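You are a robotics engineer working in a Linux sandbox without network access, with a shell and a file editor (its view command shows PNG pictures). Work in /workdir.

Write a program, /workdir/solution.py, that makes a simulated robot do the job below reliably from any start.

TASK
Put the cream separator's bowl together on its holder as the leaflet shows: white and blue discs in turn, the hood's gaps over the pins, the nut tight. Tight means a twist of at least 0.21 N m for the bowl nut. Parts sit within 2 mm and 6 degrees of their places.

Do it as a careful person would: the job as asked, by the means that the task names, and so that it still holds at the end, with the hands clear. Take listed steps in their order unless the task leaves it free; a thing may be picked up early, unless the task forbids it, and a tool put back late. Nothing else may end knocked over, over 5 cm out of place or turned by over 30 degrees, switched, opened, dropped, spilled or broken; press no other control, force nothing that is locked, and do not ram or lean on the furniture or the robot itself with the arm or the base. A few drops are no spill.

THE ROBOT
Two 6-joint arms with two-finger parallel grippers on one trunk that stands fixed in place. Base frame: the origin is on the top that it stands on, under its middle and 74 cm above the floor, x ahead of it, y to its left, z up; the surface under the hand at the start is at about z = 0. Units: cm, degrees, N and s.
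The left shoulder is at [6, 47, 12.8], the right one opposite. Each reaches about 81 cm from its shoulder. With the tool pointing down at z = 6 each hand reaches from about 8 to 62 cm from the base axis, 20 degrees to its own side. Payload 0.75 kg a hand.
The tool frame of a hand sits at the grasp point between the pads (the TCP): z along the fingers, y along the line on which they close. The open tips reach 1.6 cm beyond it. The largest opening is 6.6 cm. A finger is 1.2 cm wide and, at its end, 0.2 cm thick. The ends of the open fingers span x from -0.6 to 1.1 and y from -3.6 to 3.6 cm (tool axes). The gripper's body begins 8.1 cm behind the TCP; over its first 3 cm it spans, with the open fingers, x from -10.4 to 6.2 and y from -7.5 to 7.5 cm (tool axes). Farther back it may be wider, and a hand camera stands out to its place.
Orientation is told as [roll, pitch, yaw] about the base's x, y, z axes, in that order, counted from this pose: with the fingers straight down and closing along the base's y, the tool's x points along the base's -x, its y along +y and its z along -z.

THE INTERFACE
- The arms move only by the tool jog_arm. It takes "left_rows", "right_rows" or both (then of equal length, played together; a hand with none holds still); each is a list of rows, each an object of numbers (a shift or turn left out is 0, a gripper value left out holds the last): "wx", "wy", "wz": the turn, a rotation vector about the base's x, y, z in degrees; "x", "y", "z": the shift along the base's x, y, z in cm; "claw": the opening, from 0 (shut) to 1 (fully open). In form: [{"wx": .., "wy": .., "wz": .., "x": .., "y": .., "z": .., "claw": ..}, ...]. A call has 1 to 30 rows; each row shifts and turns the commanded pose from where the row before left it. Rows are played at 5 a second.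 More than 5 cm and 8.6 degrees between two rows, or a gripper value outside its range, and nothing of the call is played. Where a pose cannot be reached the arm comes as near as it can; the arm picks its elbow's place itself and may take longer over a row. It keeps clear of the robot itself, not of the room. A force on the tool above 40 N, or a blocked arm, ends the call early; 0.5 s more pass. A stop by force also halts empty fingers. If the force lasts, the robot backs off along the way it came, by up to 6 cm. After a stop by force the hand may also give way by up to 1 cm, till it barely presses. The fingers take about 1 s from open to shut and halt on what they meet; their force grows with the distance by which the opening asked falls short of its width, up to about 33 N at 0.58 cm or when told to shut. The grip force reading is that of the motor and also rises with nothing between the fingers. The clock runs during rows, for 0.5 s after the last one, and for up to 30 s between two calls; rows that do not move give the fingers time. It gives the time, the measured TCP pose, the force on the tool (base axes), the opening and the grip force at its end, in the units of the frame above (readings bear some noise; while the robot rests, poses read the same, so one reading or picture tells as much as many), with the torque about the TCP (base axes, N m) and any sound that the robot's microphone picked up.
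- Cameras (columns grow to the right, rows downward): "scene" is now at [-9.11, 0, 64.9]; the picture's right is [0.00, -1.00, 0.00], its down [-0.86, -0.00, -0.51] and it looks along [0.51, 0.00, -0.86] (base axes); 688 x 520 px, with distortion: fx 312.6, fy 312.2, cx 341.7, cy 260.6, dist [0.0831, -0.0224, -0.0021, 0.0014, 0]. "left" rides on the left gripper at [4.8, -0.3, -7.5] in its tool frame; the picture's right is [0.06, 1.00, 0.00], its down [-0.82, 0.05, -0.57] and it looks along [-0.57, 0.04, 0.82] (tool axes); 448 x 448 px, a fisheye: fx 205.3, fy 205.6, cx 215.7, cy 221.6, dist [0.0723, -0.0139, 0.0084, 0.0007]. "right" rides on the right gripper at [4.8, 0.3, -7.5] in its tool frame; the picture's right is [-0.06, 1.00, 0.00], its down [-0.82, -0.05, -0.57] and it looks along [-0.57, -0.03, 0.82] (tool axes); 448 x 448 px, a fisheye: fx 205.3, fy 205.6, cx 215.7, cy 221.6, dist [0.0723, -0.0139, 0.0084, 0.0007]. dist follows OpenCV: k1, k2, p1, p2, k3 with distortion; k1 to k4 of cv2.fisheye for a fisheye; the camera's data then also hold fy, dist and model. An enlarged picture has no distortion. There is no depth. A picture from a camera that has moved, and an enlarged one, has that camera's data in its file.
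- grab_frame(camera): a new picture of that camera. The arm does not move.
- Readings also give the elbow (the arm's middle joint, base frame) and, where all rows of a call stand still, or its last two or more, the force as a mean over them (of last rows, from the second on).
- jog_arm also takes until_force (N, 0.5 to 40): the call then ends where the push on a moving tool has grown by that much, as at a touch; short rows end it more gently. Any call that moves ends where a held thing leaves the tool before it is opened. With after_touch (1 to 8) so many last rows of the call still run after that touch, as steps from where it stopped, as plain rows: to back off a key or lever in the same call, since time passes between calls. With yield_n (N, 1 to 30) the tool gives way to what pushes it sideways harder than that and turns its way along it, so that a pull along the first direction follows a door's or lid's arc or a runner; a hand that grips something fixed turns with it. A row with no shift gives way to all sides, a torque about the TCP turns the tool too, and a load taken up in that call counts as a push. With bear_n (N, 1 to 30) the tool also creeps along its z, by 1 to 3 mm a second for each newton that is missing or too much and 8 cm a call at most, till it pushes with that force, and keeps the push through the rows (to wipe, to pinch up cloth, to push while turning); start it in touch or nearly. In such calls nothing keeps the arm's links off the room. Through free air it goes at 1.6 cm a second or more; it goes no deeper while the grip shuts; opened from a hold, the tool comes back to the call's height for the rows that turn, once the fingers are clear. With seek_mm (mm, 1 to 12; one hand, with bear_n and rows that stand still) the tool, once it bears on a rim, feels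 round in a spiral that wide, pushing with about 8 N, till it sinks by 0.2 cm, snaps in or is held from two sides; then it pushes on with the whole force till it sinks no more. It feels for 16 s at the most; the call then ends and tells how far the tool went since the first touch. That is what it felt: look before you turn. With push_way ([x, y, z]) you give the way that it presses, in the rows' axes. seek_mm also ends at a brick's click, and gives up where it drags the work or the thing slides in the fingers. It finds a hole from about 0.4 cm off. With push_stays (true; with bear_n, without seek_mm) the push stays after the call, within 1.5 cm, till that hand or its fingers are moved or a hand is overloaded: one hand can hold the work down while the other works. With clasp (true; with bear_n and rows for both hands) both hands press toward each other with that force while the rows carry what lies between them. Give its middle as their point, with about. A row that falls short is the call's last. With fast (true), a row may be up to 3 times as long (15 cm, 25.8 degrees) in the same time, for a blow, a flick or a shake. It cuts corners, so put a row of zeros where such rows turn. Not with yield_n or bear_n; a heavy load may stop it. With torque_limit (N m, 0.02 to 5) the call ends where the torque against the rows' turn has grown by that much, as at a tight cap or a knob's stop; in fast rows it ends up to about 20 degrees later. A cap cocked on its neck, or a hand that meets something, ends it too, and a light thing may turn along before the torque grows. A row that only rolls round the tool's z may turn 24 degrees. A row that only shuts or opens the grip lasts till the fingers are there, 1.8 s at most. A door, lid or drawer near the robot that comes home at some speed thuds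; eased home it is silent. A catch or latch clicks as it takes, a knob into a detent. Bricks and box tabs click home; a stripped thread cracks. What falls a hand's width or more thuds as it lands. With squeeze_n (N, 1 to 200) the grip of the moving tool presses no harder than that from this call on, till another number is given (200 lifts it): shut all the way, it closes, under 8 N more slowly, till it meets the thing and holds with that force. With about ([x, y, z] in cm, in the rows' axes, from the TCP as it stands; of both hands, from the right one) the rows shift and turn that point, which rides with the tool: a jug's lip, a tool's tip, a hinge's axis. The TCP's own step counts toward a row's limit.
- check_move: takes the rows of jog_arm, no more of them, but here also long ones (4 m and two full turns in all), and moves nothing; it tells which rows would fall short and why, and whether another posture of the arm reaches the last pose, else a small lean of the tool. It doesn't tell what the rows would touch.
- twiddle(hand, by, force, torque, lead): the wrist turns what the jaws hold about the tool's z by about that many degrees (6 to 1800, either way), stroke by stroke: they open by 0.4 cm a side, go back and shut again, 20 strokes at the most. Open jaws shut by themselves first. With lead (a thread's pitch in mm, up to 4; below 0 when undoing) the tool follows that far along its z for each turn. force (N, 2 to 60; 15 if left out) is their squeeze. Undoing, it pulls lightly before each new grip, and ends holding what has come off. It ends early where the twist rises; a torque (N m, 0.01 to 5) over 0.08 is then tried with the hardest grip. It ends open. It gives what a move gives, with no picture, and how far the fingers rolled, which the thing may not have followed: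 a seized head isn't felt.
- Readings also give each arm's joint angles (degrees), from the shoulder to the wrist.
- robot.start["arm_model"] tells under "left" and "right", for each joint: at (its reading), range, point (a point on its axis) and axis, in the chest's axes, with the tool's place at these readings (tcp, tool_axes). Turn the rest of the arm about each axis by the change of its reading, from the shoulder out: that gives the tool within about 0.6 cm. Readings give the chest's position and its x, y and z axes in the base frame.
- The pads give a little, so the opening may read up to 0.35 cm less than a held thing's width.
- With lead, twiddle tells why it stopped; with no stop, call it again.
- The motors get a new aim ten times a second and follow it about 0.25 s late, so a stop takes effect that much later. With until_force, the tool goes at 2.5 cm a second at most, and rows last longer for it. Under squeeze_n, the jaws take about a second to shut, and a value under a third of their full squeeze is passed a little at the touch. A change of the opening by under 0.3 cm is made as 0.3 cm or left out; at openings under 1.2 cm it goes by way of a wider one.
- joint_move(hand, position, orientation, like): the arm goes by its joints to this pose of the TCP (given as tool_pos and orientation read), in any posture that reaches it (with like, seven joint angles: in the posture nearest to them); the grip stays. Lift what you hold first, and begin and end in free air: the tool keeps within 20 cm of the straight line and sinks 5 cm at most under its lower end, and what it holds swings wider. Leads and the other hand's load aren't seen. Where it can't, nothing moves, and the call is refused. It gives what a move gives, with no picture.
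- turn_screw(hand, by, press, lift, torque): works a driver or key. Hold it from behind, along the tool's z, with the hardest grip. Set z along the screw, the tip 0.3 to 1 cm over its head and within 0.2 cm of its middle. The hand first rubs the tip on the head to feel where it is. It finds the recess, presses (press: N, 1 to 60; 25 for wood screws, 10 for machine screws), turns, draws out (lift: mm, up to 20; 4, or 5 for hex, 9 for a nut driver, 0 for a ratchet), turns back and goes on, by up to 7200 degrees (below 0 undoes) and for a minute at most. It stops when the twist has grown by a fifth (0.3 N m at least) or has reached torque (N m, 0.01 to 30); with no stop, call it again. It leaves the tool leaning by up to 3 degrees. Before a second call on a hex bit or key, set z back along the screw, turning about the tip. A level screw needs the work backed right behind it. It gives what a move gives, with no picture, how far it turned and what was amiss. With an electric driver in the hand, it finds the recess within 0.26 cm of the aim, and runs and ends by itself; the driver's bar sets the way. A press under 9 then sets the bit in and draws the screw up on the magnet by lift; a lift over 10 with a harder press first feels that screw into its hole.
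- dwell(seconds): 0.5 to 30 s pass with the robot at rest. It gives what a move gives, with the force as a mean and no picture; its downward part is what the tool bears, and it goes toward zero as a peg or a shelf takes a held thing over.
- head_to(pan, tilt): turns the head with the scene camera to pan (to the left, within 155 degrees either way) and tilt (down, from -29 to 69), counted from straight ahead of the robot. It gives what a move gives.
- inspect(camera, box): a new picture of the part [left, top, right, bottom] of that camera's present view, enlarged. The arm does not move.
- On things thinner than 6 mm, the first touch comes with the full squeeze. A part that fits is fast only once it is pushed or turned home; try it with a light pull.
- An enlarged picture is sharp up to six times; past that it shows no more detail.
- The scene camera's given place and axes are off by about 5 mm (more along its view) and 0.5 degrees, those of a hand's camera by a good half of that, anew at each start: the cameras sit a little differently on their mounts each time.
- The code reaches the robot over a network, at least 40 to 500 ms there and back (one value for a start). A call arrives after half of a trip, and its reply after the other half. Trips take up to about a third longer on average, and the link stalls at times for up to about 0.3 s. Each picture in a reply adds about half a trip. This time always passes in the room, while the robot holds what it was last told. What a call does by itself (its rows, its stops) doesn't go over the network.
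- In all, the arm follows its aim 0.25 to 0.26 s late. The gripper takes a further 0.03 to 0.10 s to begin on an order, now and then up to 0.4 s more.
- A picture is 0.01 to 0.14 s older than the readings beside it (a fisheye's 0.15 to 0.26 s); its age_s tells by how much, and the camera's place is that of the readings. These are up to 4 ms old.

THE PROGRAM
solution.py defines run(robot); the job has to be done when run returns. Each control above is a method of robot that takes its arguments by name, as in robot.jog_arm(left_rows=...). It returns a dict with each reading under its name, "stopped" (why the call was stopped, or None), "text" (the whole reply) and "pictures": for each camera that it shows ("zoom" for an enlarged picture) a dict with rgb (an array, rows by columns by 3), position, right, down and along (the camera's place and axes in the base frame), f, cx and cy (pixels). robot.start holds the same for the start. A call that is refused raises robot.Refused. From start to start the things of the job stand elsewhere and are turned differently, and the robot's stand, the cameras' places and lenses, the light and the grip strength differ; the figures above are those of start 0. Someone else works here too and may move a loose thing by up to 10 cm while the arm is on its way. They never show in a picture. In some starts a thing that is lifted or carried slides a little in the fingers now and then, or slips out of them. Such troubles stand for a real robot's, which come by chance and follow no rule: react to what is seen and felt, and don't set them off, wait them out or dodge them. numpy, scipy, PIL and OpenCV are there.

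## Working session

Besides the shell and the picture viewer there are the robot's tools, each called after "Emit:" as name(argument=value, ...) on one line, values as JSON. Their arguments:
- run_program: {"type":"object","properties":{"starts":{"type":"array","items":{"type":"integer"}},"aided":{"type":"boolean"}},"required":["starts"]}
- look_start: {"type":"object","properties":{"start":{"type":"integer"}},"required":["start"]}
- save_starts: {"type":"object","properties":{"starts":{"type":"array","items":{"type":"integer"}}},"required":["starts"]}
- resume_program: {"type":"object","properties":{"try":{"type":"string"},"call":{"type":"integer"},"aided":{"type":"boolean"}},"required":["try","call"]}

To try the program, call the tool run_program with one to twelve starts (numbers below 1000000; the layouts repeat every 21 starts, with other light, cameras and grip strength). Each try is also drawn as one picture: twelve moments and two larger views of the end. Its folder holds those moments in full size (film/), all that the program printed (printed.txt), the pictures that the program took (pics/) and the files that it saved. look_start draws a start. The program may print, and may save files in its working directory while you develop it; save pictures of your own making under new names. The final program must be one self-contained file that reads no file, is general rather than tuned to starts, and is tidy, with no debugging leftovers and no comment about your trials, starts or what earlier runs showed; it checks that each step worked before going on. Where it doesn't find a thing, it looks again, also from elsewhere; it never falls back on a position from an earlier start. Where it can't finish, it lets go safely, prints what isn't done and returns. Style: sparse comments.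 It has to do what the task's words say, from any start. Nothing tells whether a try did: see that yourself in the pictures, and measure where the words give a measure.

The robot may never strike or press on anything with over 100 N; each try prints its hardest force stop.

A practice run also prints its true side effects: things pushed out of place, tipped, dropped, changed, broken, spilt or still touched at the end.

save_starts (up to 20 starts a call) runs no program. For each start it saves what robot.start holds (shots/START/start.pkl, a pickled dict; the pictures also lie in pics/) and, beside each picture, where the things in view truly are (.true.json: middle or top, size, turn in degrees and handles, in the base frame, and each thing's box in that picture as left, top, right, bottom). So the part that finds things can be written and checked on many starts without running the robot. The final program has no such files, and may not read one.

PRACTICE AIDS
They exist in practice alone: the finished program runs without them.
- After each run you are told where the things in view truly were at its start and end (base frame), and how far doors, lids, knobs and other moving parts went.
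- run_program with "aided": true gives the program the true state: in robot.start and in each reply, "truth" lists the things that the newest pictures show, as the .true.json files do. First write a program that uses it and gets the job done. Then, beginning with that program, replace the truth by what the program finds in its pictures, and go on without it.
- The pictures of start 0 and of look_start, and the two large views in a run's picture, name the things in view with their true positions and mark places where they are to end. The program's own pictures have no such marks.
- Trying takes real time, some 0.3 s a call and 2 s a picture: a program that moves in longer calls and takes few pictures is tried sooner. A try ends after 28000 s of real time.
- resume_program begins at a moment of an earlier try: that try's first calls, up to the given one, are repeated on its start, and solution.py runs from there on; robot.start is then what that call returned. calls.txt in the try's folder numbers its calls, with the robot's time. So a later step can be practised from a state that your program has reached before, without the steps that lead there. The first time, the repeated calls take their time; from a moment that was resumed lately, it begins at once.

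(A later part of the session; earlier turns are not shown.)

```bash
cd /workdir && cat src/c_view.py src/d_arm.py
```

```text
# ------------------------------------------------------------------ seeing

def ramp(values, zero, one):
    return np.clip((values - zero) / (one - zero), 0, 1)


class View:
    """A picture with its lens and its camera's pose."""

    def __init__(self, picture):
        self.rgb, self.model, self.dist = picture["rgb"], picture.get("model"), picture.get("dist")
        self.f = np.array([picture["f"], picture.get("fy", picture["f"])])
        self.c = np.array([picture["cx"], picture["cy"]])
        u, _, v = np.linalg.svd(np.array([picture[k] for k in ("right", "down", "along")]).T)
        self.T = frame(u @ v, picture["position"])
        self.hand = np.eye(4)
        self.soft = cv2.GaussianBlur(self.rgb.astype(np.float32), (0, 0), 0.6)
        self.tone = np.sqrt(self.soft + 8)
        self.slopes, self.tints = {}, {}

    def project(self, X):
        P = (X - self.T[:3, 3]) @ self.T[:3, :3]
        if self.model == "fisheye":
            r = np.maximum(np.hypot(P[..., 0], P[..., 1]), 1e-9)
            t, k = np.arctan2(r, P[..., 2]), self.dist
            q = np.minimum(t * t, 3)
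            t = t * (1 + q * (k[0] + q * (k[1] + q * (k[2] + q * k[3]))))
            return P[..., :2] * (t / r)[..., None] * self.f + self.c
        x, y = (P[..., k] / np.maximum(P[..., 2], 1e-3) for k in (0, 1))
        if self.model == "radial":
            k1, k2, p1, p2, k3 = self.dist
            q = np.minimum(x * x + y * y, 2.5)
            g = 1 + q * (k1 + q * (k2 + q * k3))
            x, y = (x * g + 2 * p1 * x * y + p2 * (q + 2 * x * x),
                    y * g + 2 * p2 * x * y + p1 * (q + 2 * y * y))
        return np.stack([x, y], -1) * self.f + self.c

    def ground(self, uv, z):
        """Where the ray through a pixel meets the level z."""
        d = (np.asarray(uv, float) - self.c) / self.f
        for _ in range(12):
            t = norm(d) + 1e-9
            way = self.T[:3, :3] @ (np.r_[d * np.sin(t) / t, np.cos(t)] if self.model == "fisheye" else np.r_[d, 1])
            d = d + 0.7 * (uv - self.project(self.T[:3, 3] + way)) / self.f
        return self.T[:3, 3] + way * (z - self.T[2, 3]) / way[2]

    def shows(self, uv, margin=4):
        h, w = self.rgb.shape[:2]
        ok = (uv > margin).all(-1) & (uv[..., 0] < w - margin) & (uv[..., 1] < h - margin)
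        if self.model == "fisheye":
            ok &= norm((uv - self.c) / self.f, axis=-1) < 1.17
        return ok

    @staticmethod
    def sample(image, uv):
        flat = np.clip(uv, -9, 9999).reshape(-1, 2).astype(np.float32)
        grid = np.resize(flat, (len(flat) // 512 + 1, 512, 2))
        out = cv2.remap(image, grid, None, cv2.INTER_LINEAR, borderMode=cv2.BORDER_REPLICATE)
        return out.reshape(-1, *image.shape[2:])[:len(flat)].reshape(*uv.shape[:-1], *image.shape[2:])

    def agreement(self, uv, n, blur):
        """How far the picture has an edge across n at each of these pixels, from -1 to 1."""
        if blur not in self.slopes:
            gx, gy = (cv2.Sobel(self.tone, cv2.CV_32F, a, 1 - a) / 8 for a in (1, 0))
            field = np.dstack([(gx * gx - gy * gy).sum(2), 2 * (gx * gy).sum(2), (gx * gx + gy * gy).sum(2)])
            field = cv2.GaussianBlur(field, (0, 0), 0.7)
            field = field[..., :2] / (field[..., 2:] + 0.08)
            self.slopes[blur] = cv2.GaussianBlur(field, (0, 0), blur) if blur else field
        g = self.sample(self.slopes[blur], uv)
        return g[..., 0] * (n[..., 0] ** 2 - n[..., 1] ** 2) + g[..., 1] * 2 * n[..., 0] * n[..., 1]

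    def tint(self, colour):
        """How far each pixel has this colour, from 0 to 1."""
        if not self.tints:
            c = np.log(self.soft + 6)
            red, blue, light = c[..., 0] - c[..., 1], c[..., 2] - c[..., 1], c.mean(2)
            light = light - np.median(light[light > 3.6])
            grey = ramp(blue - red, 0.45, 0.25)
            self.tints = {"brass": ramp(blue, -0.5, -0.75), "blue": ramp(blue - red, 0.25, 0.5),
                          "red": ramp(red, 0.6, 0.85) * ramp(blue, -0.9, -0.6), "black": ramp(light, -0.4, -0.8),
                          "white": ramp(blue - red, -0.38, -0.22) * ramp(light, -0.4, 0) * grey,
                          "steel": ramp(blue - red + 0.3 * light, -0.5, 0.1) * ramp(light, -0.8, -0.3) * grey}
        return self.tints[colour]

    def scale(self, p):
        return self.f[0] / norm(p - self.T[:3, 3])

    def crossings(self, uv, n, reach):
        """Offsets and strengths of the edges met along the normals."""
        s = np.arange(-reach - 1, reach + 1.01, 0.5)
        line = uv[:, None] + n[:, None] * s[:, None]
        side = np.c_[-n[:, 1], n[:, 0]][:, None]
        left, mid, right = (self.sample(self.tone, line + k * side) for k in (-1.2, 0, 1.2))
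        tone = (left + mid + right) / 3
        g = norm(tone[:, 2:] - tone[:, :-2], axis=2)
        along = norm(left - right, axis=2)[:, 2:-2] / 2.4
        a, b, c = g[:, :-2], g[:, 1:-1], g[:, 2:]
        strength = np.where((b >= a) & (b > c) & (b > 1.5 * along), b, 0)
        return s[2:-2] + np.clip(0.25 * (a - c) / np.minimum(a - 2 * b + c, -1e-6), -0.3, 0.3), strength

    def place(self, body):
        return self.T @ self.hand @ body.T if body.held else body.T

    def unhidden(self, W, bodies, grow):
        ok = self.shows(self.project(W))
        for body in bodies:
            if ok.any():
                back = inv(self.place(body))
                ok[ok] = ~blocked(body.shape.solids, apply(back, W[ok]), apply(back, self.T[:3, 3]), grow)
        return ok

    def outline(self, body, others=(), pitch=3.0):
        """The body's edge points that show: in its own frame, their directions and edge numbers."""
        T = self.place(body)
        X, D, E = body.shape.edges(apply(inv(T), self.T[:3, 3]), self.f[0], pitch)
        ok = self.unhidden(apply(T, X), [other for other in others if other is not body], 0.08)
        return X[ok], D[ok], E[ok]

    def normals(self, T, X, D):
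        uv = self.project(apply(T, X))
        t = unit(self.project(apply(T, X + 0.01 * D)) - uv)
        return uv, np.stack([t[..., 1], -t[..., 0]], -1)


def fit(view, bodies, camera=None, cover=(), reaches=(5, 4, 3, 2, 2, 1.5)):
    """Moves the bodies, and the camera if its sigma is given, till their edges meet the picture's."""
    everything = [*bodies, *cover]
    start = [b.T.copy() for b in bodies] + [view.T.copy()]
    sigma = np.concatenate([b.sigma for b in bodies] + [np.zeros(6) if camera is None else camera])
    prior = 1 / np.maximum(sigma, 1e-6) ** 2
    normal = np.diag(prior)
    for turn, reach in enumerate(reaches):
        if turn % 2 == 0:
            marks = [view.outline(b, everything) for b in bodies]
            owner = np.concatenate([np.full(len(m[0]), k) for k, m in enumerate(marks)])
            if not len(owner):
                break
        uv, n = map(np.vstack, zip(*(view.normals(view.place(b), *m[:2]) for b, m in zip(bodies, marks))))
        offsets, strength = view.crossings(uv, n, reach)
        merit = np.minimum(strength, 1.5) ** 0.7 * (strength > 0.12)
        for scale in (0.6 * reach, 0.4 * reach, 0.3 * reach):
            W = np.vstack([apply(view.place(b), m[0]) for b, m in zip(bodies, marks)])
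            now = view.project(W)
            miss = offsets - ((now - uv) * n).sum(1)[:, None]
            weight = merit / (1 + (miss / scale) ** 2) ** 2
            pick = np.arange(len(W)), weight.argmax(1)
            miss, weight = miss[pick], weight[pick] * 2
            g = np.stack([((view.project(W + e) - now) * n).sum(1) for e in np.eye(3) * 1e-3], 1) * 1e3
            J = np.zeros((len(W), len(prior)))
            for k, b in enumerate(bodies):
                i = owner == k
                axes = (view.T @ view.hand)[:3, :3] if b.held else np.eye(3)
                J[i, 6 * k:6 * k + 6] = np.c_[np.cross(W[i] - view.place(b)[:3, 3], g[i]) @ axes, g[i] @ axes]
                if not b.held:
                    J[i, -6:] = -np.c_[np.cross(W[i] - view.T[:3, 3], g[i]), g[i]]
            drift = np.concatenate([gap(T, T0) for T, T0 in zip([b.T for b in bodies] + [view.T], start)])
            normal = J.T @ (J * weight[:, None]) + np.diag(prior)
            step = np.linalg.solve(normal, J.T @ (weight * miss) - prior * drift).reshape(-1, 6)
            for b, s in zip([*bodies, view], step):
                b.T = nudged(b.T, s)
    doubt = np.sqrt(np.diag(inv(normal))).reshape(-1, 6)
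    for k, b in enumerate(bodies):
        mine = owner == k
        b.seen, b.doubt = mine.sum(), doubt[k]
        b.support = np.mean((abs(miss[mine]) < 0.8) & (weight[mine] > 0.05)) if b.seen else 0.0
    return doubt[-1]


def grid(*axes):
    return np.stack(np.meshgrid(*axes, indexing="ij"), -1).reshape(-1, len(axes))


def span(half, step):
    return np.arange(-round(half / step), round(half / step) + 1) * step


def scan(view, W, D, pivot, steps, blur):
    """The agreement of edge points with the picture after each of these steps about the pivot."""
    n = view.normals(np.eye(4), W, D)[1]
    scores = []
    for part in np.array_split(steps, len(steps) * len(W) // 200000 + 1):
        R = Rotation.from_rotvec(part[:, :3]).as_matrix().transpose(0, 2, 1)
        P = (W - pivot) @ R + pivot + part[:, None, 3:]
        uv = view.project(P)
        if abs(steps[:, :3]).max() > 0.2:
            t = unit(view.project(P + 0.01 * D @ R) - uv)
            n = np.stack([t[..., 1], -t[..., 0]], -1)
        scores.append(view.agreement(uv, n, blur).mean(1))
    return np.concatenate(scores)


def edge_points(view, bodies, others, most=250):
    marks = [(view.place(b), *view.outline(b, others)[:2]) for b in bodies]
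    W, D = np.vstack([apply(T, X) for T, X, _ in marks]), np.vstack([D @ T[:3, :3].T for T, _, D in marks])
    keep = np.linspace(0, len(W) - 1, min(most, len(W))).astype(int)
    return W[keep], D[keep]


def shift_camera(view, bodies, others, steps, blur=1.0):
    W, D = edge_points(view, bodies, others)
    if len(W) > 10:
        step = steps[scan(view, W, D, view.T[:3, 3], steps, blur).argmax()]
        R = rot(-step[:3])
        view.T = frame(R @ view.T[:3, :3], view.T[:3, 3] - R @ step[3:])


def shift_body(view, body, others, steps, blur=1.0):
    W, D = edge_points(view, [body], others, 150)
    if len(W) > 10:
        T = view.place(body)
        T = nudged(T, steps[scan(view, W, D, T[:3, 3], steps, blur).argmax()])
        body.T = inv(view.T @ view.hand) @ T if body.held else T


def shifts(level, step, height=0.0, rise=0.4):
    return grid([0], [0], [0], span(level, step), span(level, step), span(height, rise))


def lines_shown(view, body, others):
    """How well a body's straight edges show, on both sides of its x axis."""
    X, D, E = view.outline(body, others, 2.0)
    uv, n = view.normals(view.place(body), X, D)
    first = len(body.shape.circles)
    mine = (E >= first) & (E < first + len(body.shape.lines))
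    mine[mine] = ~((norm(uv[mine, None] - uv[~mine], axis=2) < 3.5) & (abs(n[mine] @ n[~mine].T) > 0.8)).any(1)
    X, uv, n = X[mine], uv[mine], n[mine]
    contrast = norm(view.sample(view.tone, uv + 1.5 * n) - view.sample(view.tone, uv - 1.5 * n), axis=1)
    merit = view.agreement(uv, n, 0) * np.minimum(contrast, 1.5)
    sides = np.bincount(2 * (X[:, 0] > 0) + (X[:, 1] > 0), merit, 4).reshape(2, 2)
    return (1.5 * sides.min(1).sum() + 0.25 * sides.sum()) / np.sqrt(len(uv) + 10)


def gaps_shown(view, hood, others, angles):
    """For each turn of the hood, how far its flange's colour breaks off where the gaps would be."""
    W = apply(view.place(hood), rings([(3.88, 0.5)], 360))
    seen = view.unhidden(W + 0.05 * view.place(hood)[:3, 2], [hood, *others], 0.06)
    if seen.sum() < 50:
        return 0.0
    around, tone = rad(np.flatnonzero(seen)), view.sample(view.tone, view.project(W[seen]))
    usual = np.median(tone[abs(wrap(around[:, None] - around)).argsort(1)[:, :50]], axis=1)
    odd = ramp(norm(tone - usual, axis=1), 1.5, 3) - 0.4
    off = deg(abs(wrap(around - angles[:, None], np.pi)))
    return 0.3 * np.select([off < 6.8, off < 11], [1, -1.5]) @ odd


def turn_body(view, body, others, angles):
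    """Turns a body about its own axis by the angle at which it shows best."""
    turned = [Body(body.shape, body.T @ upright((0, 0, 0), angle), held=body.held) for angle in angles]
    others = [other for other in others if other is not body]
    scores = np.array([lines_shown(view, b, others) for b in turned])
    if body.shape is HOOD:
        scores += gaps_shown(view, body, others, angles)
    body.T = turned[np.argmax(scores - 0.01 * abs(angles))].T


def likeness(view, body, others=()):
    """How well a body's edges and colour agree with the picture; about 0 for chance and 1 at best."""
    T, kind = view.place(body), body.kind
    X, D, _ = view.outline(body, others)
    if len(X) < 12:
        return 0.0
    edges = view.agreement(*view.normals(T, X, D), 0).mean()
    if kind is None or kind.colour == "steel":
        return edges
    skin = apply(T, kind.skin)
    skin = skin[view.unhidden(skin, (body, *others), -0.15)]
    if len(skin) < 2:
        return edges * (T[2, 2] < 0.3)
    return edges * ramp(view.sample(view.tint(kind.colour), view.project(skin)).mean(), 0.1, 0.45)


def blobs(view, kind, level, count):
    """Pixels where a patch of about the kind's size and colour lies over the bench."""
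    size = kind.radius * view.scale(view.ground(np.array(view.rgb.shape[1::-1]) / 2, 0)) / 2
    small = cv2.resize(view.tint(kind.colour), None, fx=0.5, fy=0.5, interpolation=cv2.INTER_AREA)
    if kind.shape is RING:
        wide = cv2.morphologyEx(small, cv2.MORPH_OPEN, np.ones((int(size / 3) + 3,) * 2))
        peak = cv2.GaussianBlur(small - cv2.dilate(wide, np.ones((5, 5))), (0, 0), 0.8 * size)
    else:
        peak = cv2.GaussianBlur(small, (0, 0), 0.6 * size) - 0.8 * cv2.GaussianBlur(small, (0, 0), 1.5 * size)
    tops = np.argwhere((peak >= cv2.dilate(peak, np.ones((int(size) + 2,) * 2))) & (peak > 0.02))
    found = []
    for v, u in sorted(tops, key=lambda top: -peak[tuple(top)]):
        uv = np.array([u, v]) * 2 + 0.5
        p = view.ground(uv, level + kind.middle[2])
        if view.shows(uv) and -8 < p[0] < 72 and abs(p[1]) < 76 and norm(view.project(p) - uv) < 3:
            found.append((peak[v, u], uv, p))
        if len(found) == count:
            break
    return found


def attitudes(kind, tilts):
    yaws = np.arange(0, kind.period, rad(12 if kind.shape is NUT else 5)) if kind.shape in (NUT, HOLDER) else [0]
    out = []
    for tilt in rad(tilts):
        count = max(1, round(30 * np.sin(tilt)))
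        for a in np.arange(count) * 2 * np.pi / count:
            out += [rot([tilt * np.cos(a), tilt * np.sin(a), 0]) @ rot(UP * yaw) for yaw in yaws]
    return out


def rough_pose(view, kind, uv, level, turns, others):
    """The best of these attitudes for a thing that rests on the level near a pixel, and its score."""
    best, half = (-1, None), 0.5 + kind.radius * (1.1 if kind.shape is RING else 0.7)
    steps = shifts(half, max(0.2, half / 16))
    for R in turns:
        height = level - ((kind.bulk - kind.middle) @ R.T)[:, 2].min()
        middle = view.ground(uv, height)
        body = Body(kind.shape, frame(R, middle - R @ kind.middle), kind=kind)
        W, D = edge_points(view, [body], others, 70)
        if len(W) > 12:
            scores = scan(view, W, D, middle, steps, max(1, round(view.scale(middle) * max(0.13, half / 25))))
            if scores.max() > best[0]:
                body.T = nudged(body.T, steps[scores.argmax()])
                best = scores.max(), body
    return best


def refine(view, body, others, tilt):
    """Brings a body that is roughly right onto the picture's edges."""
    steps = grid(*[span(rad(tilt), rad(2))] * 2, [0], *[span(0.3, 0.1)] * 2, [0])
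    steps[:, 3:] -= np.cross(steps[:, :3], view.place(body)[:3, :3] @ body.kind.middle)
    shift_body(view, body, others, steps)
    fit(view, [body], None, others, (3, 2))
    if body.kind.period:
        turn_body(view, body, others, span(body.kind.period / 2, rad(2)))
    fit(view, [body], None, others, (3, 2, 2, 1.5))


def find(views, kind, level=0.0, tilts=(0,), count=1, known=(), covers=()):
    """The things of a kind that show best in these views, each with its likeness as its support."""
    spots = sorted(((*blob, view) for view in views for blob in blobs(view, kind, level, count + 8)),
                   key=lambda spot: -spot[0])
    chosen, turns = [], attitudes(kind, tilts)
    for _, uv, p, view in spots:
        margin = min(*uv, *(view.rgb.shape[1::-1] - uv)) / view.scale(p)
        twin = [c for c in chosen if norm(c[0] - p) < 2.5]
        if twin and twin[0][1] < min(margin, kind.radius + 3):
            twin[0][1:] = margin, uv, view
        elif not twin and len(chosen) < 2 * count + 8 and all(norm((p - b.p)[:2]) > 2 for b in known):
            chosen.append([p, margin, uv, view])
    rough = [(*rough_pose(view, kind, uv, level, turns, covers), view) for _, _, uv, view in chosen]
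    found = []
    for _, body, view in sorted(rough, key=lambda r: -r[0])[:count + 4]:
        if body is not None:
            body.sigma = spread(4 if len(tilts) > 1 else 0.3, 3, 0.5, 0.15)
            refine(view, body, covers, 6 if len(tilts) > 1 else 0)
            body.support, body.view = likeness(view, body, covers), view
            found.append(body)
    best = []
    for body in sorted(found, key=lambda b: -b.support):
        if all(norm((body.p - b.p)[:2]) > 2.5 for b in best):
            best.append(body)
    return best[:count]


# -------------------------------------------------------------------- arms

JOINTS = [0, 1, 3, 4, 5, 6]
DOWN = np.diag([-1.0, 1.0, -1.0])
FULL_OPENING = 6.6
TIP = 1.6
ARM_LENGTH = 60.6
# How far each joint trails its command, in degrees: always, and per cm of the hand's lever.
FRICTION = np.array([0.22, 0.1, 0.42, 0.09, 0.08, 0.2])
LOAD_FRICTION = np.array([0, 0.013, 0, 0, 0, 0])
LOAD_SAG = np.array([0, 0.025, 0.023, 0, 0, 0])


class Trouble(Exception):
    """A step did not work."""


def heading(yaw, lean=0.0):
    """The tool pointing down and leaning toward yaw by so many degrees, its camera behind."""
    return rot(UP * yaw) @ rot([0, -rad(lean), 0]) @ DOWN


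def raised(T, height):
    return frame(T[:3, :3], T[:3, 3] + UP * height)


def row(step):
    values = zip(("wx", "wy", "wz", "x", "y", "z"), np.r_[deg(step[:3]), step[3:]])
    return {key: float(value) for key, value in values if abs(value) > 1e-6} or {"z": 0.0}


def eased(length, step):
    """Shares of a way, row by row, that start and end gently."""
    t = np.linspace(0, 1, int(np.ceil(1.5 * length / step + 1.5)) + 1)[1:]
    return t * t * (3 - 2 * t)


class Arm:
    """An arm that is moved by true poses; it learns its friction and its readings' error."""

    def __init__(self, robot, side):
        self.robot, self.side = robot, side
        start, model = robot.start, robot.start["arm_model"][side]
        chest = frame(np.array(start["chest axes"]).T, start["chest position"])
        self.axes = unit(np.array(model["axis"])[JOINTS] @ chest[:3, :3].T)
        self.points = apply(chest, np.array(model["point"])[JOINTS])
        self.shoulder = self.points[1]
        self.zero = np.array(model["at"])[JOINTS]
        self.first = self.pose_in(start)
        self.read(start)
        self.sag, self.friction = np.zeros(6), FRICTION.copy()
        self.command = self.forward(self.q + 0.7 * self.band(self.q)[0])[0]
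        self.offset = self.usual_offset = np.zeros(6)
        self.held, self.wide = None, FULL_OPENING
        self.mount = self.find_mount(View(start["pictures"][side]))

    def pose_in(self, reply):
        turn = Rotation.from_euler("xyz", reply[self.side + "_orientation"], degrees=True)
        return frame(turn.as_matrix() @ DOWN, reply[self.side + "_tool_pos"])

    def read(self, reply):
        angles = np.array(reply[self.side + "_joint angles"])[JOINTS]
        self.q = self.inverse(self.pose_in(reply), angles)
        self.opening = reply[self.side + "_opening"]
        self.reply = reply

    def find_mount(self, view):
        """The camera's pose in the tool's frame, from the fingertips' edges."""
        view.T = inv(self.first) @ view.T
        tips = Body(fingers(self.opening)[1], np.eye(4), np.zeros(6))
        shift_camera(view, [tips], [], shifts(0.6, 0.06, 0.6, 0.15), 0.7)
        fit(view, [tips], spread(0.2, 0.2, 0.25, 0.25), reaches=(3, 2, 2, 1.5))
        return view.T

    def forward(self, q):
        T, axes, points = np.eye(4), [], []
        for axis, point, angle in zip(self.axes, self.points, rad(q - self.zero)):
            axes.append(T[:3, :3] @ axis)
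            points.append(apply(T, point))
            R = rot(axis * angle)
            T = T @ frame(R, point - R @ point)
        T = T @ self.first
        return T, rad(np.c_[axes, np.cross(axes, T[:3, 3] - np.array(points))].T)

    def inverse(self, T, q):
        for _ in range(25):
            F, J = self.forward(q)
            step = np.linalg.solve(J.T @ J + 1e-9 * np.eye(6), J.T @ gap(T, F))
            q = q + step / max(1, abs(step).max() / 25)
            if abs(step).max() < 0.01:
                break
        return q

    @property
    def T(self):
        return self.forward(self.q + self.offset)[0]

    def seen_at(self, T):
        self.offset = self.inverse(T, self.q) - self.q

    def bearing(self, p):
        return np.arctan2(p[1] - self.shoulder[1], p[0] - self.shoulder[0])

    def wrist(self, T):
        """From shoulder to wrist at this pose of the tool."""
        return apply(T @ inv(self.first), self.points[4]) - self.shoulder

    def stretch(self, T):
        return norm(self.wrist(T))

    def wrist_angles(self, T):
        """How far the wrist is bent and rolled, in degrees."""
        wrist = self.wrist(T)
        rise = np.arcsin(unit(wrist)[2]) - np.arccos(min(norm(wrist) / ARM_LENGTH, 1))
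        x, y, z = (unit(wrist * (1, 1, 0)) * np.cos(rise) + UP * np.sin(rise)) @ T[:3, :3]
        return deg(np.arccos(z)), deg(abs(np.arctan2(y, -x)))

    def twist(self, T):
        return wrap(yaw_of(T[:3, :3] @ DOWN) - self.bearing(T[:3, 3]))

    def strain(self, T):
        """How awkward a pose is for the arm; in the hundreds where it is out of reach."""
        stretch, (bend, roll) = self.stretch(T), self.wrist_angles(T)
        return ((roll / 70) ** 2 + 0.25 * max(stretch - 55, 0) ** 2 + 0.02 * max(bend - 105, 30 - bend, 0) ** 2
                + 500 * (stretch > 59.7 or roll > 160 or bend > 122))

    def balls(self):
        balls = hand_balls(max(self.opening, 3))
        if self.held:
            load = apply(self.held.T, rings(self.held.kind.profile, 8))
            balls = np.r_[balls, np.c_[load, np.full(len(load), 0.2)]]
        return balls

    # Ways are lists of true poses, one for each row.

    def line(self, A, B, step=2.0):
        d = gap(B, A)
        length = max(norm(d[3:]), deg(norm(d[:3])) * step / 6)
        return [nudged(A, d * s) for s in eased(length, step)] if length > 1e-3 else [B]

    def arc(self, A, B, step=3.5):
        """The way round the shoulder."""
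        ends = []
        for T in (A, B):
            bearing, twist = self.bearing(T[:3, 3]), self.twist(T)
            lean = rotvec(rot(-UP * (bearing + twist)) @ T[:3, :3] @ DOWN)
            ends.append(np.r_[bearing, twist, lean, norm((T[:3, 3] - self.shoulder)[:2]), T[2, 3]])
        a, d = ends[0], ends[1] - ends[0]
        length = norm([d[0] * max(ends[0][5], ends[1][5]), d[5], d[6]])
        turn = deg(max(norm([d[0] + d[1], *d[2:5]]), abs(d[1])))
        way = []
        for s in eased(max(length, turn * step / 7.5), step):
            bearing, twist, *lean, radius, z = a + d * s
            p = self.shoulder[:2] + radius * np.array([np.cos(bearing), np.sin(bearing)])
            way.append(frame(rot(UP * (bearing + twist)) @ rot(lean) @ DOWN, (*p, z)))
        return way

    def band(self, q):
        """The middle and half the width of the band of commands that leave the joints at q."""
        T, J = self.forward(q)
        lever = deg(J[5] - 12 * np.cross(J[:3].T, T[:3, 2])[:, 2])
        return self.sag + LOAD_SAG * lever, self.friction + LOAD_FRICTION * abs(lever)

    def commands_for(self, way):
        """Commands that lead the joints by their friction, the joints' last aim and their last directions."""
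        q, commands = self.q, []
        middle, half = self.band(q)
        lead = np.clip((self.inverse(self.command, q) - q - middle) / half, -1, 1)
        for T in way:
            aim = self.inverse(T, q + self.offset) - self.offset
            middle, half = self.band(aim)
            lead = np.clip(lead + 15 * (aim - q) / half, -1, 1)
            q = aim
            commands.append(self.forward(q + middle + lead * half)[0])
        return commands, q, lead

    def idle(self):
        """The command that leaves the arm where it is, pressing on nothing."""
        return self.forward(self.q + self.band(self.q)[0])[0]

    def reaches(self, way):
        """Whether the robot's own limits allow this way."""
        commands = self.commands_for(way[:-4:len(way) // 26 + 1] + way[-4:])[0]
        rows = [row(gap(B, A)) for A, B in zip([self.command, *commands], commands)]
        try:
            return "fall short" not in self.robot.check_move(**{self.side + "_rows": rows})["text"]
        except self.robot.Refused:
            return False

    def play(self, commands, opening=None, **options):
        """Goes through these commands; tells whether they all ran in full."""
        whole = True
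        while commands:
            rows, command = [], self.command
            while commands and len(rows) < 30:
                step = gap(commands[0], command)
                parts = int(max(norm(step[3:]) / 4.9, deg(norm(step[:3])) / 8.5)) + 1
                rows.append(row(step / parts))
                command, commands = nudged(command, step / parts), commands[parts == 1:]
            if opening is not None:
                rows[0]["claw"], opening = opening / FULL_OPENING, None
            try:
                self.read(self.robot.jog_arm(**{self.side + "_rows": rows}, **options))
            except self.robot.Refused as refusal:
                raise Trouble(f"a move was refused: {refusal}")
            self.command = command
            if self.reply["stopped"]:
                self.command = self.pose_in(self.reply)
                return False
            if "out of reach" in self.reply["text"]:
                self.command, whole = self.idle(), False
        return whole

    def follow(self, way, free=True, opening=None):
        commands, aim, lead = self.commands_for(way)
        if self.play(commands + commands[-1:], opening) and free:
            miss = np.clip(aim - self.q, -2, 2) * abs(lead)
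            self.sag = np.clip(self.sag + np.where(abs(miss) > 0.5, 0.7, 0.45) * miss, -3, 3)
            self.friction = np.clip(self.friction + 0.12 * np.clip(miss, -0.3, 0.3) * lead, 0.03, 1)
        if self.reply["stopped"]:
            raise Trouble(f"the {self.side} arm was stopped: {self.reply['stopped']}")

    def move(self, T, step=2.0, free=True):
        self.follow(self.line(self.T, T, step), free)

    def settle(self, T, within=0.06, tries=4):
        for _ in range(tries):
            if self.distance(T) < within:
                break
            self.move(T)

    def distance(self, T):
        d = gap(T, self.T)
        return norm(np.r_[d[:3] * 6, d[3:]])

    def relax(self):
        self.play([self.idle()])

    def roll(self, angle, step=8.4, **options):
        """Rolls about the tool's z by so many degrees; tells whether it got there."""
        angles = np.linspace(0, rad(angle), int(abs(angle) / step) + 2)[1:]
        return self.play([self.command @ upright((0, 0, 0), a) for a in angles], **options)

    def claw(self, opening, force=None):
        self.play([self.command] * 2, opening, **({"squeeze_n": force} if force else {}))

    # The hand's camera.

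    def view(self, picture):
        view = View(picture)
        view.T, view.hand = self.T @ self.mount, inv(self.mount)
        return view

    def picture(self):
        return self.view(self.robot.grab_frame(camera=self.side)["pictures"][self.side])

    def enlarged(self, view, points, margin=12):
        uv = view.project(points)
        middle, half = (uv.min(0) + uv.max(0)) / 2, max(np.ptp(uv, axis=0).max() / 2 + margin, 38)
        size = view.rgb.shape[0]
        half = min(half, size / 2)
        corner = np.clip(middle - half, 0, size - 2 * half)
        box = [int(v) for v in (*corner, *(corner + 2 * half))]
        return self.view(self.robot.inspect(camera=self.side, box=box)["pictures"]["zoom"])

    def cover(self):
        return Body(fingers(self.opening)[0], np.eye(4), np.zeros(6), held=True)
```

```bash
cd /workdir && cat src/e_room.py
```

```text
# -------------------------------------------------------------------- room

ORDER = ["base", "ring", "cone"] + ["white disc", "blue disc"] * 4 + ["white disc", "top disc", "hood", "nut"]
# Where each part rests at first (height, tilts to try) and the likeness that leaves no doubt about it.
RESTS = {"base": (0, (0, 11, 22), 0.52), "ring": (1.3, (0,), 0.68), "cone": (0, (0, 11, 22), 0.6),
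         "white disc": (2, (0,), 0.8), "blue disc": (2, (0,), 0.6), "top disc": (2, (0,), 0.6),
         "hood": (0, (0, 11), 0.6), "nut": (0, (0,), 0.62)}


def block(T, low, high, radius=0.0, x=0.0, y=0.0):
    """An obstacle: a prism along T's z whose plan is a rectangle grown by a radius."""
    return inv(T @ frame(p=UP * (low + high) / 2)), np.array([x, y, (high - low) / 2]), radius


def rod(a, b, radius, x=0.0):
    return block(frame(swing(UP, unit(b - a)), a), 0, norm(b - a) + radius, radius, x)


def clearance(blocks, poses, balls):
    """How far the balls, carried to each of the poses, stay from the blocks."""
    poses = np.array(poses)
    P = balls[:, :3] @ poses[:, :3, :3].transpose(0, 2, 1) + poses[:, None, :3, 3]
    least = np.full(P.shape[:2], np.inf)
    for back, half, radius in blocks:
        x, y, z = np.moveaxis(abs(apply(back, P)) - half, 2, 0)
        plan = np.hypot(np.maximum(x, 0), np.maximum(y, 0)) + np.minimum(np.maximum(x, y), 0) - radius
        least = np.minimum(least, np.hypot(np.maximum(plan, 0), np.maximum(z, 0)) + np.minimum(np.maximum(plan, z), 0))
    return least - balls[:, 3]


class Room:
    """What stands on the bench, as far as the cameras have shown it."""

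    def __init__(self, robot, arms):
        self.robot, self.arms = robot, arms
        self.holder = self.machine = self.leaflet = None
        self.boards, self.parts, self.stack, self.blanks, self.fallen = [], [], [], [], set()

    def enlarged(self, whole, points):
        uv = whole.project(points)
        box = np.clip(np.r_[uv.min(0), uv.max(0)], 0, whole.rgb.shape[1::-1] * 2)
        if min(box[2:] - box[:2]) < 40:
            return whole
        return View(self.robot.inspect(camera="scene", box=[int(v) for v in box])["pictures"]["zoom"])

    def survey(self, pan=0):
        """Looks over the bench with the head's camera."""
        self.robot.head_to(pan=pan, tilt=54)
        whole = View(self.robot.grab_frame(camera="scene")["pictures"]["scene"])
        views = [self.enlarged(whole, grid(xs, ys, (0, 8)))
                 for xs in ((-4, 29), (24, 60)) for ys in ((-70, -20), (-24, 24), (20, 70))]
        if self.holder is None:
            self.holder = next((b for b in find(views, HOLDER_KIND) if b.support > 0.5), None)
            if self.holder is None:
                return
            self.holder.T, self.holder.sigma = upright(self.holder.p * (1, 1, 0), yaw_of(self.holder.T)), np.zeros(6)
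        self.machine = self.machine or self.find_machine(whole)
        self.leaflet = self.leaflet or self.find_leaflet(whole)
        for kind in KINDS.values():
            self.find_parts(views, kind)
        if len(self.boards) < 2 and not self.stack:
            self.boards = [b for b in map(self.find_board, (1, -1)) if b]

    def missing(self, kind):
        """How many parts of this kind are neither in the bowl nor surely seen."""
        have = self.stack + [arm.held for arm in self.arms if arm.held] + [b for b in self.parts if b.sure]
        return ORDER.count(kind.name) - sum(b.kind is kind for b in have)

    def search(self, views, kind, count, covers, without=None):
        """The parts of a kind that these views show, apart from those known; a fallen one may lie anyhow."""
        level, tilts, sure = RESTS[kind.name]
        known = [b for b in self.parts if b.sure and b is not without] + self.stack
        found = find(views, kind, level, tilts, count, known, [*covers, *self.stack])
        if kind in self.fallen and sum(b.support > sure for b in found) < self.missing(kind) + bool(without):
            for level in (0, 1.2):
                found += find(views, kind, level, (0, 11, 22, 33), count, known, [*covers, *self.stack])
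        return sorted(found, key=lambda b: -b.support)

    def find_parts(self, views, kind, covers=()):
        """Adds the missing parts of a kind, doubtful ones too, where these views show them best."""
        count = self.missing(kind)
        if count <= 0:
            return
        found = self.search(views, kind, count + len(self.blanks), covers)
        for body in found:
            body.support -= 0.2 * sum(k is kind and norm((p - body.p)[:2]) < 3 for k, p in self.blanks)
            body.sure, body.tried = body.support > RESTS[kind.name][2], []
        doubtful = [b for b in self.parts if b.kind is kind and not b.sure]
        known, best = [b for b in self.parts if b.sure] + self.stack, []
        for body in sorted(found + doubtful, key=lambda b: -b.support):
            if body.support > 0.25 and all(norm((body.p - b.p)[:2]) > 3 for b in known + best):
                best.append(body)
        self.parts = [b for b in self.parts if b not in doubtful] + best[:count]

    def forget(self, part, place):
        self.parts.remove(part)
        self.blanks.append((part.kind, place))

    def pegs(self):
        return [p for b in self.boards for p in apply(b.T, pegs(np.sign(b.p[1] - self.holder.p[1])))]

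    def off_axis(self, p):
        return norm((p - self.holder.p)[:2])

    def find_board(self, side):
        discs = np.array([b.p[:2] for b in self.parts if "disc" in b.kind.name and b.sure
                          and side * (b.p[1] - self.holder.p[1]) > 0])
        if len(discs) < 4:
            return None

        def misses(T):
            offsets = discs[:, None] - apply(T, pegs(side))[:, :2]
            return offsets[np.arange(len(discs)), norm(offsets, axis=2).argmin(1)]
        poses = [upright((*disc, 2) - rot(UP * yaw) @ peg, yaw)
                 for yaw in rad(np.arange(0, 360, 1.5)) for peg in pegs(side) for disc in discs[:2]]
        T = min(poses, key=lambda T: (np.minimum(norm(misses(T), axis=1), 2) ** 2).sum())
        T[:2, 3] += np.median(misses(T), axis=0)
        return Body(board(side), T, spread(0, 1.5, 0.3, 0)) if np.median(norm(misses(T), axis=1)) < 0.7 else None

    def find_machine(self, whole):
        machine = next((b for b in find([whole], MACHINE_KIND) if b.support > 0.35), None)
        if machine is None:
            return None
        view = self.enlarged(whole, machine.p + grid((-14, 14), (-14, 14), (0, 20)))
        fit(view, [machine], reaches=(8, 6, 4, 3))

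        def spouts(T):
            lines = [ends + side * unit(np.cross(ends[1] - ends[0], ends[0] - view.T[:3, 3]))
                     for ends in apply(T, SPOUTS) for side in (0.95, -0.95)]
            X, D, _ = view.outline(Body(Shape([], lines=lines), np.eye(4)), [machine], 2)
            return view.agreement(*view.normals(np.eye(4), X, D), 1).sum() / np.sqrt(len(X) + 30) if len(X) else 0
        machine.T = max((upright(machine.p * (1, 1, 0), yaw) for yaw in rad(np.arange(0, 360, 2))), key=spouts)
        return machine

    def find_leaflet(self, whole):
        best, steps = (0.5, None), grid([0], [0], [0], span(14, 0.5), span(28, 0.5), [0])
        for yaw in rad(np.arange(-130, -49, 4)):
            leaflet = Body(LEAFLET, upright(self.holder.p + (25, 0, 0), yaw), spread(0, 3, 1, 0.1))
            scores = scan(whole, *edge_points(whole, [leaflet], [], 100), leaflet.p, steps, 1.5)
            if scores.max() > best[0]:
                leaflet.T = nudged(leaflet.T, steps[scores.argmax()])
                best = scores.max(), leaflet
        if best[1]:
            fit(whole, [best[1]])
        return best[1]

    def blocks(self, without=None):
        """The obstacles; those known only from afar are grown by their doubt."""
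        mast = frame(p=(-1, 0, 0))
        out = [block(mast, -9, -0.5, 200), block(mast, 0, 70, 4.5), block(mast, 0, 2, 7)]
        for arm in self.arms:
            foot = frame(p=arm.shoulder * (1, 1, 0))
            out += [block(foot, 0, 1.5, 10.5), block(foot, 0, 6, 7), block(foot, 0, 16, 5)]
        if self.holder:
            out.append(block(self.holder.T, 0, 1, 0, 5.2, 3.6))
        if self.machine:
            T = self.machine.T
            out += [block(T, 0, 3, 9.2), block(T, 0, 12, 7), block(T, 11, 20, 8.4), block(T, 23.5, 35, 12.5)]
            out += [rod(a, b, 2.2) for a, b in apply(T, SPOUTS)]
        if self.leaflet:
            T = self.leaflet.T
            out += [block(T @ frame(rot([-0.497, 0, 0])), 0, 31, 1.2, 21), block(T @ frame(p=(0, 11, 0)), 0, 2, 0, 21, 9)]
        out += [block(b.T, 0, 0.9, 0, 13.8, 9) for b in self.boards]
        out += [block(frame(p=p), -2, 2.5, 1.1) for p in self.pegs() if not without or norm((p - without.p)[:2]) > 1.5]
        for body in self.parts + self.stack:
            if body is not without:
                profile = body.kind.profile
                out += [block(body.T, z0, z1, max(r0, r1)) for (r0, z0), (r1, z1) in zip(profile, profile[1:])]
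        return out

    def route(self, arm, B):
        """The best way for the hand and its load to a pose, over and around the obstacles."""
        A, balls, blocks = arm.T, arm.balls(), self.blocks()

        def via(T, height, back):
            inward = (arm.shoulder - T[:3, 3]) * (1, 1, 0)
            rise = max(0, height - (apply(T, balls[:, :3])[:, 2] - balls[:, 3]).min())
            return frame(T[:3, :3], T[:3, 3] + UP * rise + unit(inward) * np.clip(norm(inward) - 22, 0, back))
        ways = [arm.arc(A, B)] if norm((A - B)[:3, 3]) < 6 else []
        for height, out, into in grid((8.5, 14.5, 21), (0, 7, 18), (0, 7, 18)):
            A1, B1 = via(A, height, out), via(B, height, into)
            ways.append(arm.line(A, A1, 2.5) + arm.arc(A1, B1) + arm.line(B1, B, 2.5))
        ends = clearance(blocks, [A, B], balls).min(0)
        wanted, least = np.minimum(ends, 3), np.minimum(ends - 0.6, 0.3)
        best = np.inf, None
        for way in ways:
            room = clearance(blocks, way, balls)
            steps = norm(np.diff([T[:3, 3] for T in [A, *way]], axis=0), axis=1) + 0.3
            cost = 0.1 * len(way) + steps @ (np.maximum(wanted - room, 0) ** 2).max(1)
            cost += max(0, max(map(arm.stretch, way)) - max(58, arm.stretch(A), arm.stretch(B))) * 10
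            if (room > least).all() and cost < best[0]:
                best = cost, way
        if best[1] is None:
            raise Trouble(f"no free way for the {arm.side} arm")
        return best[1]
```

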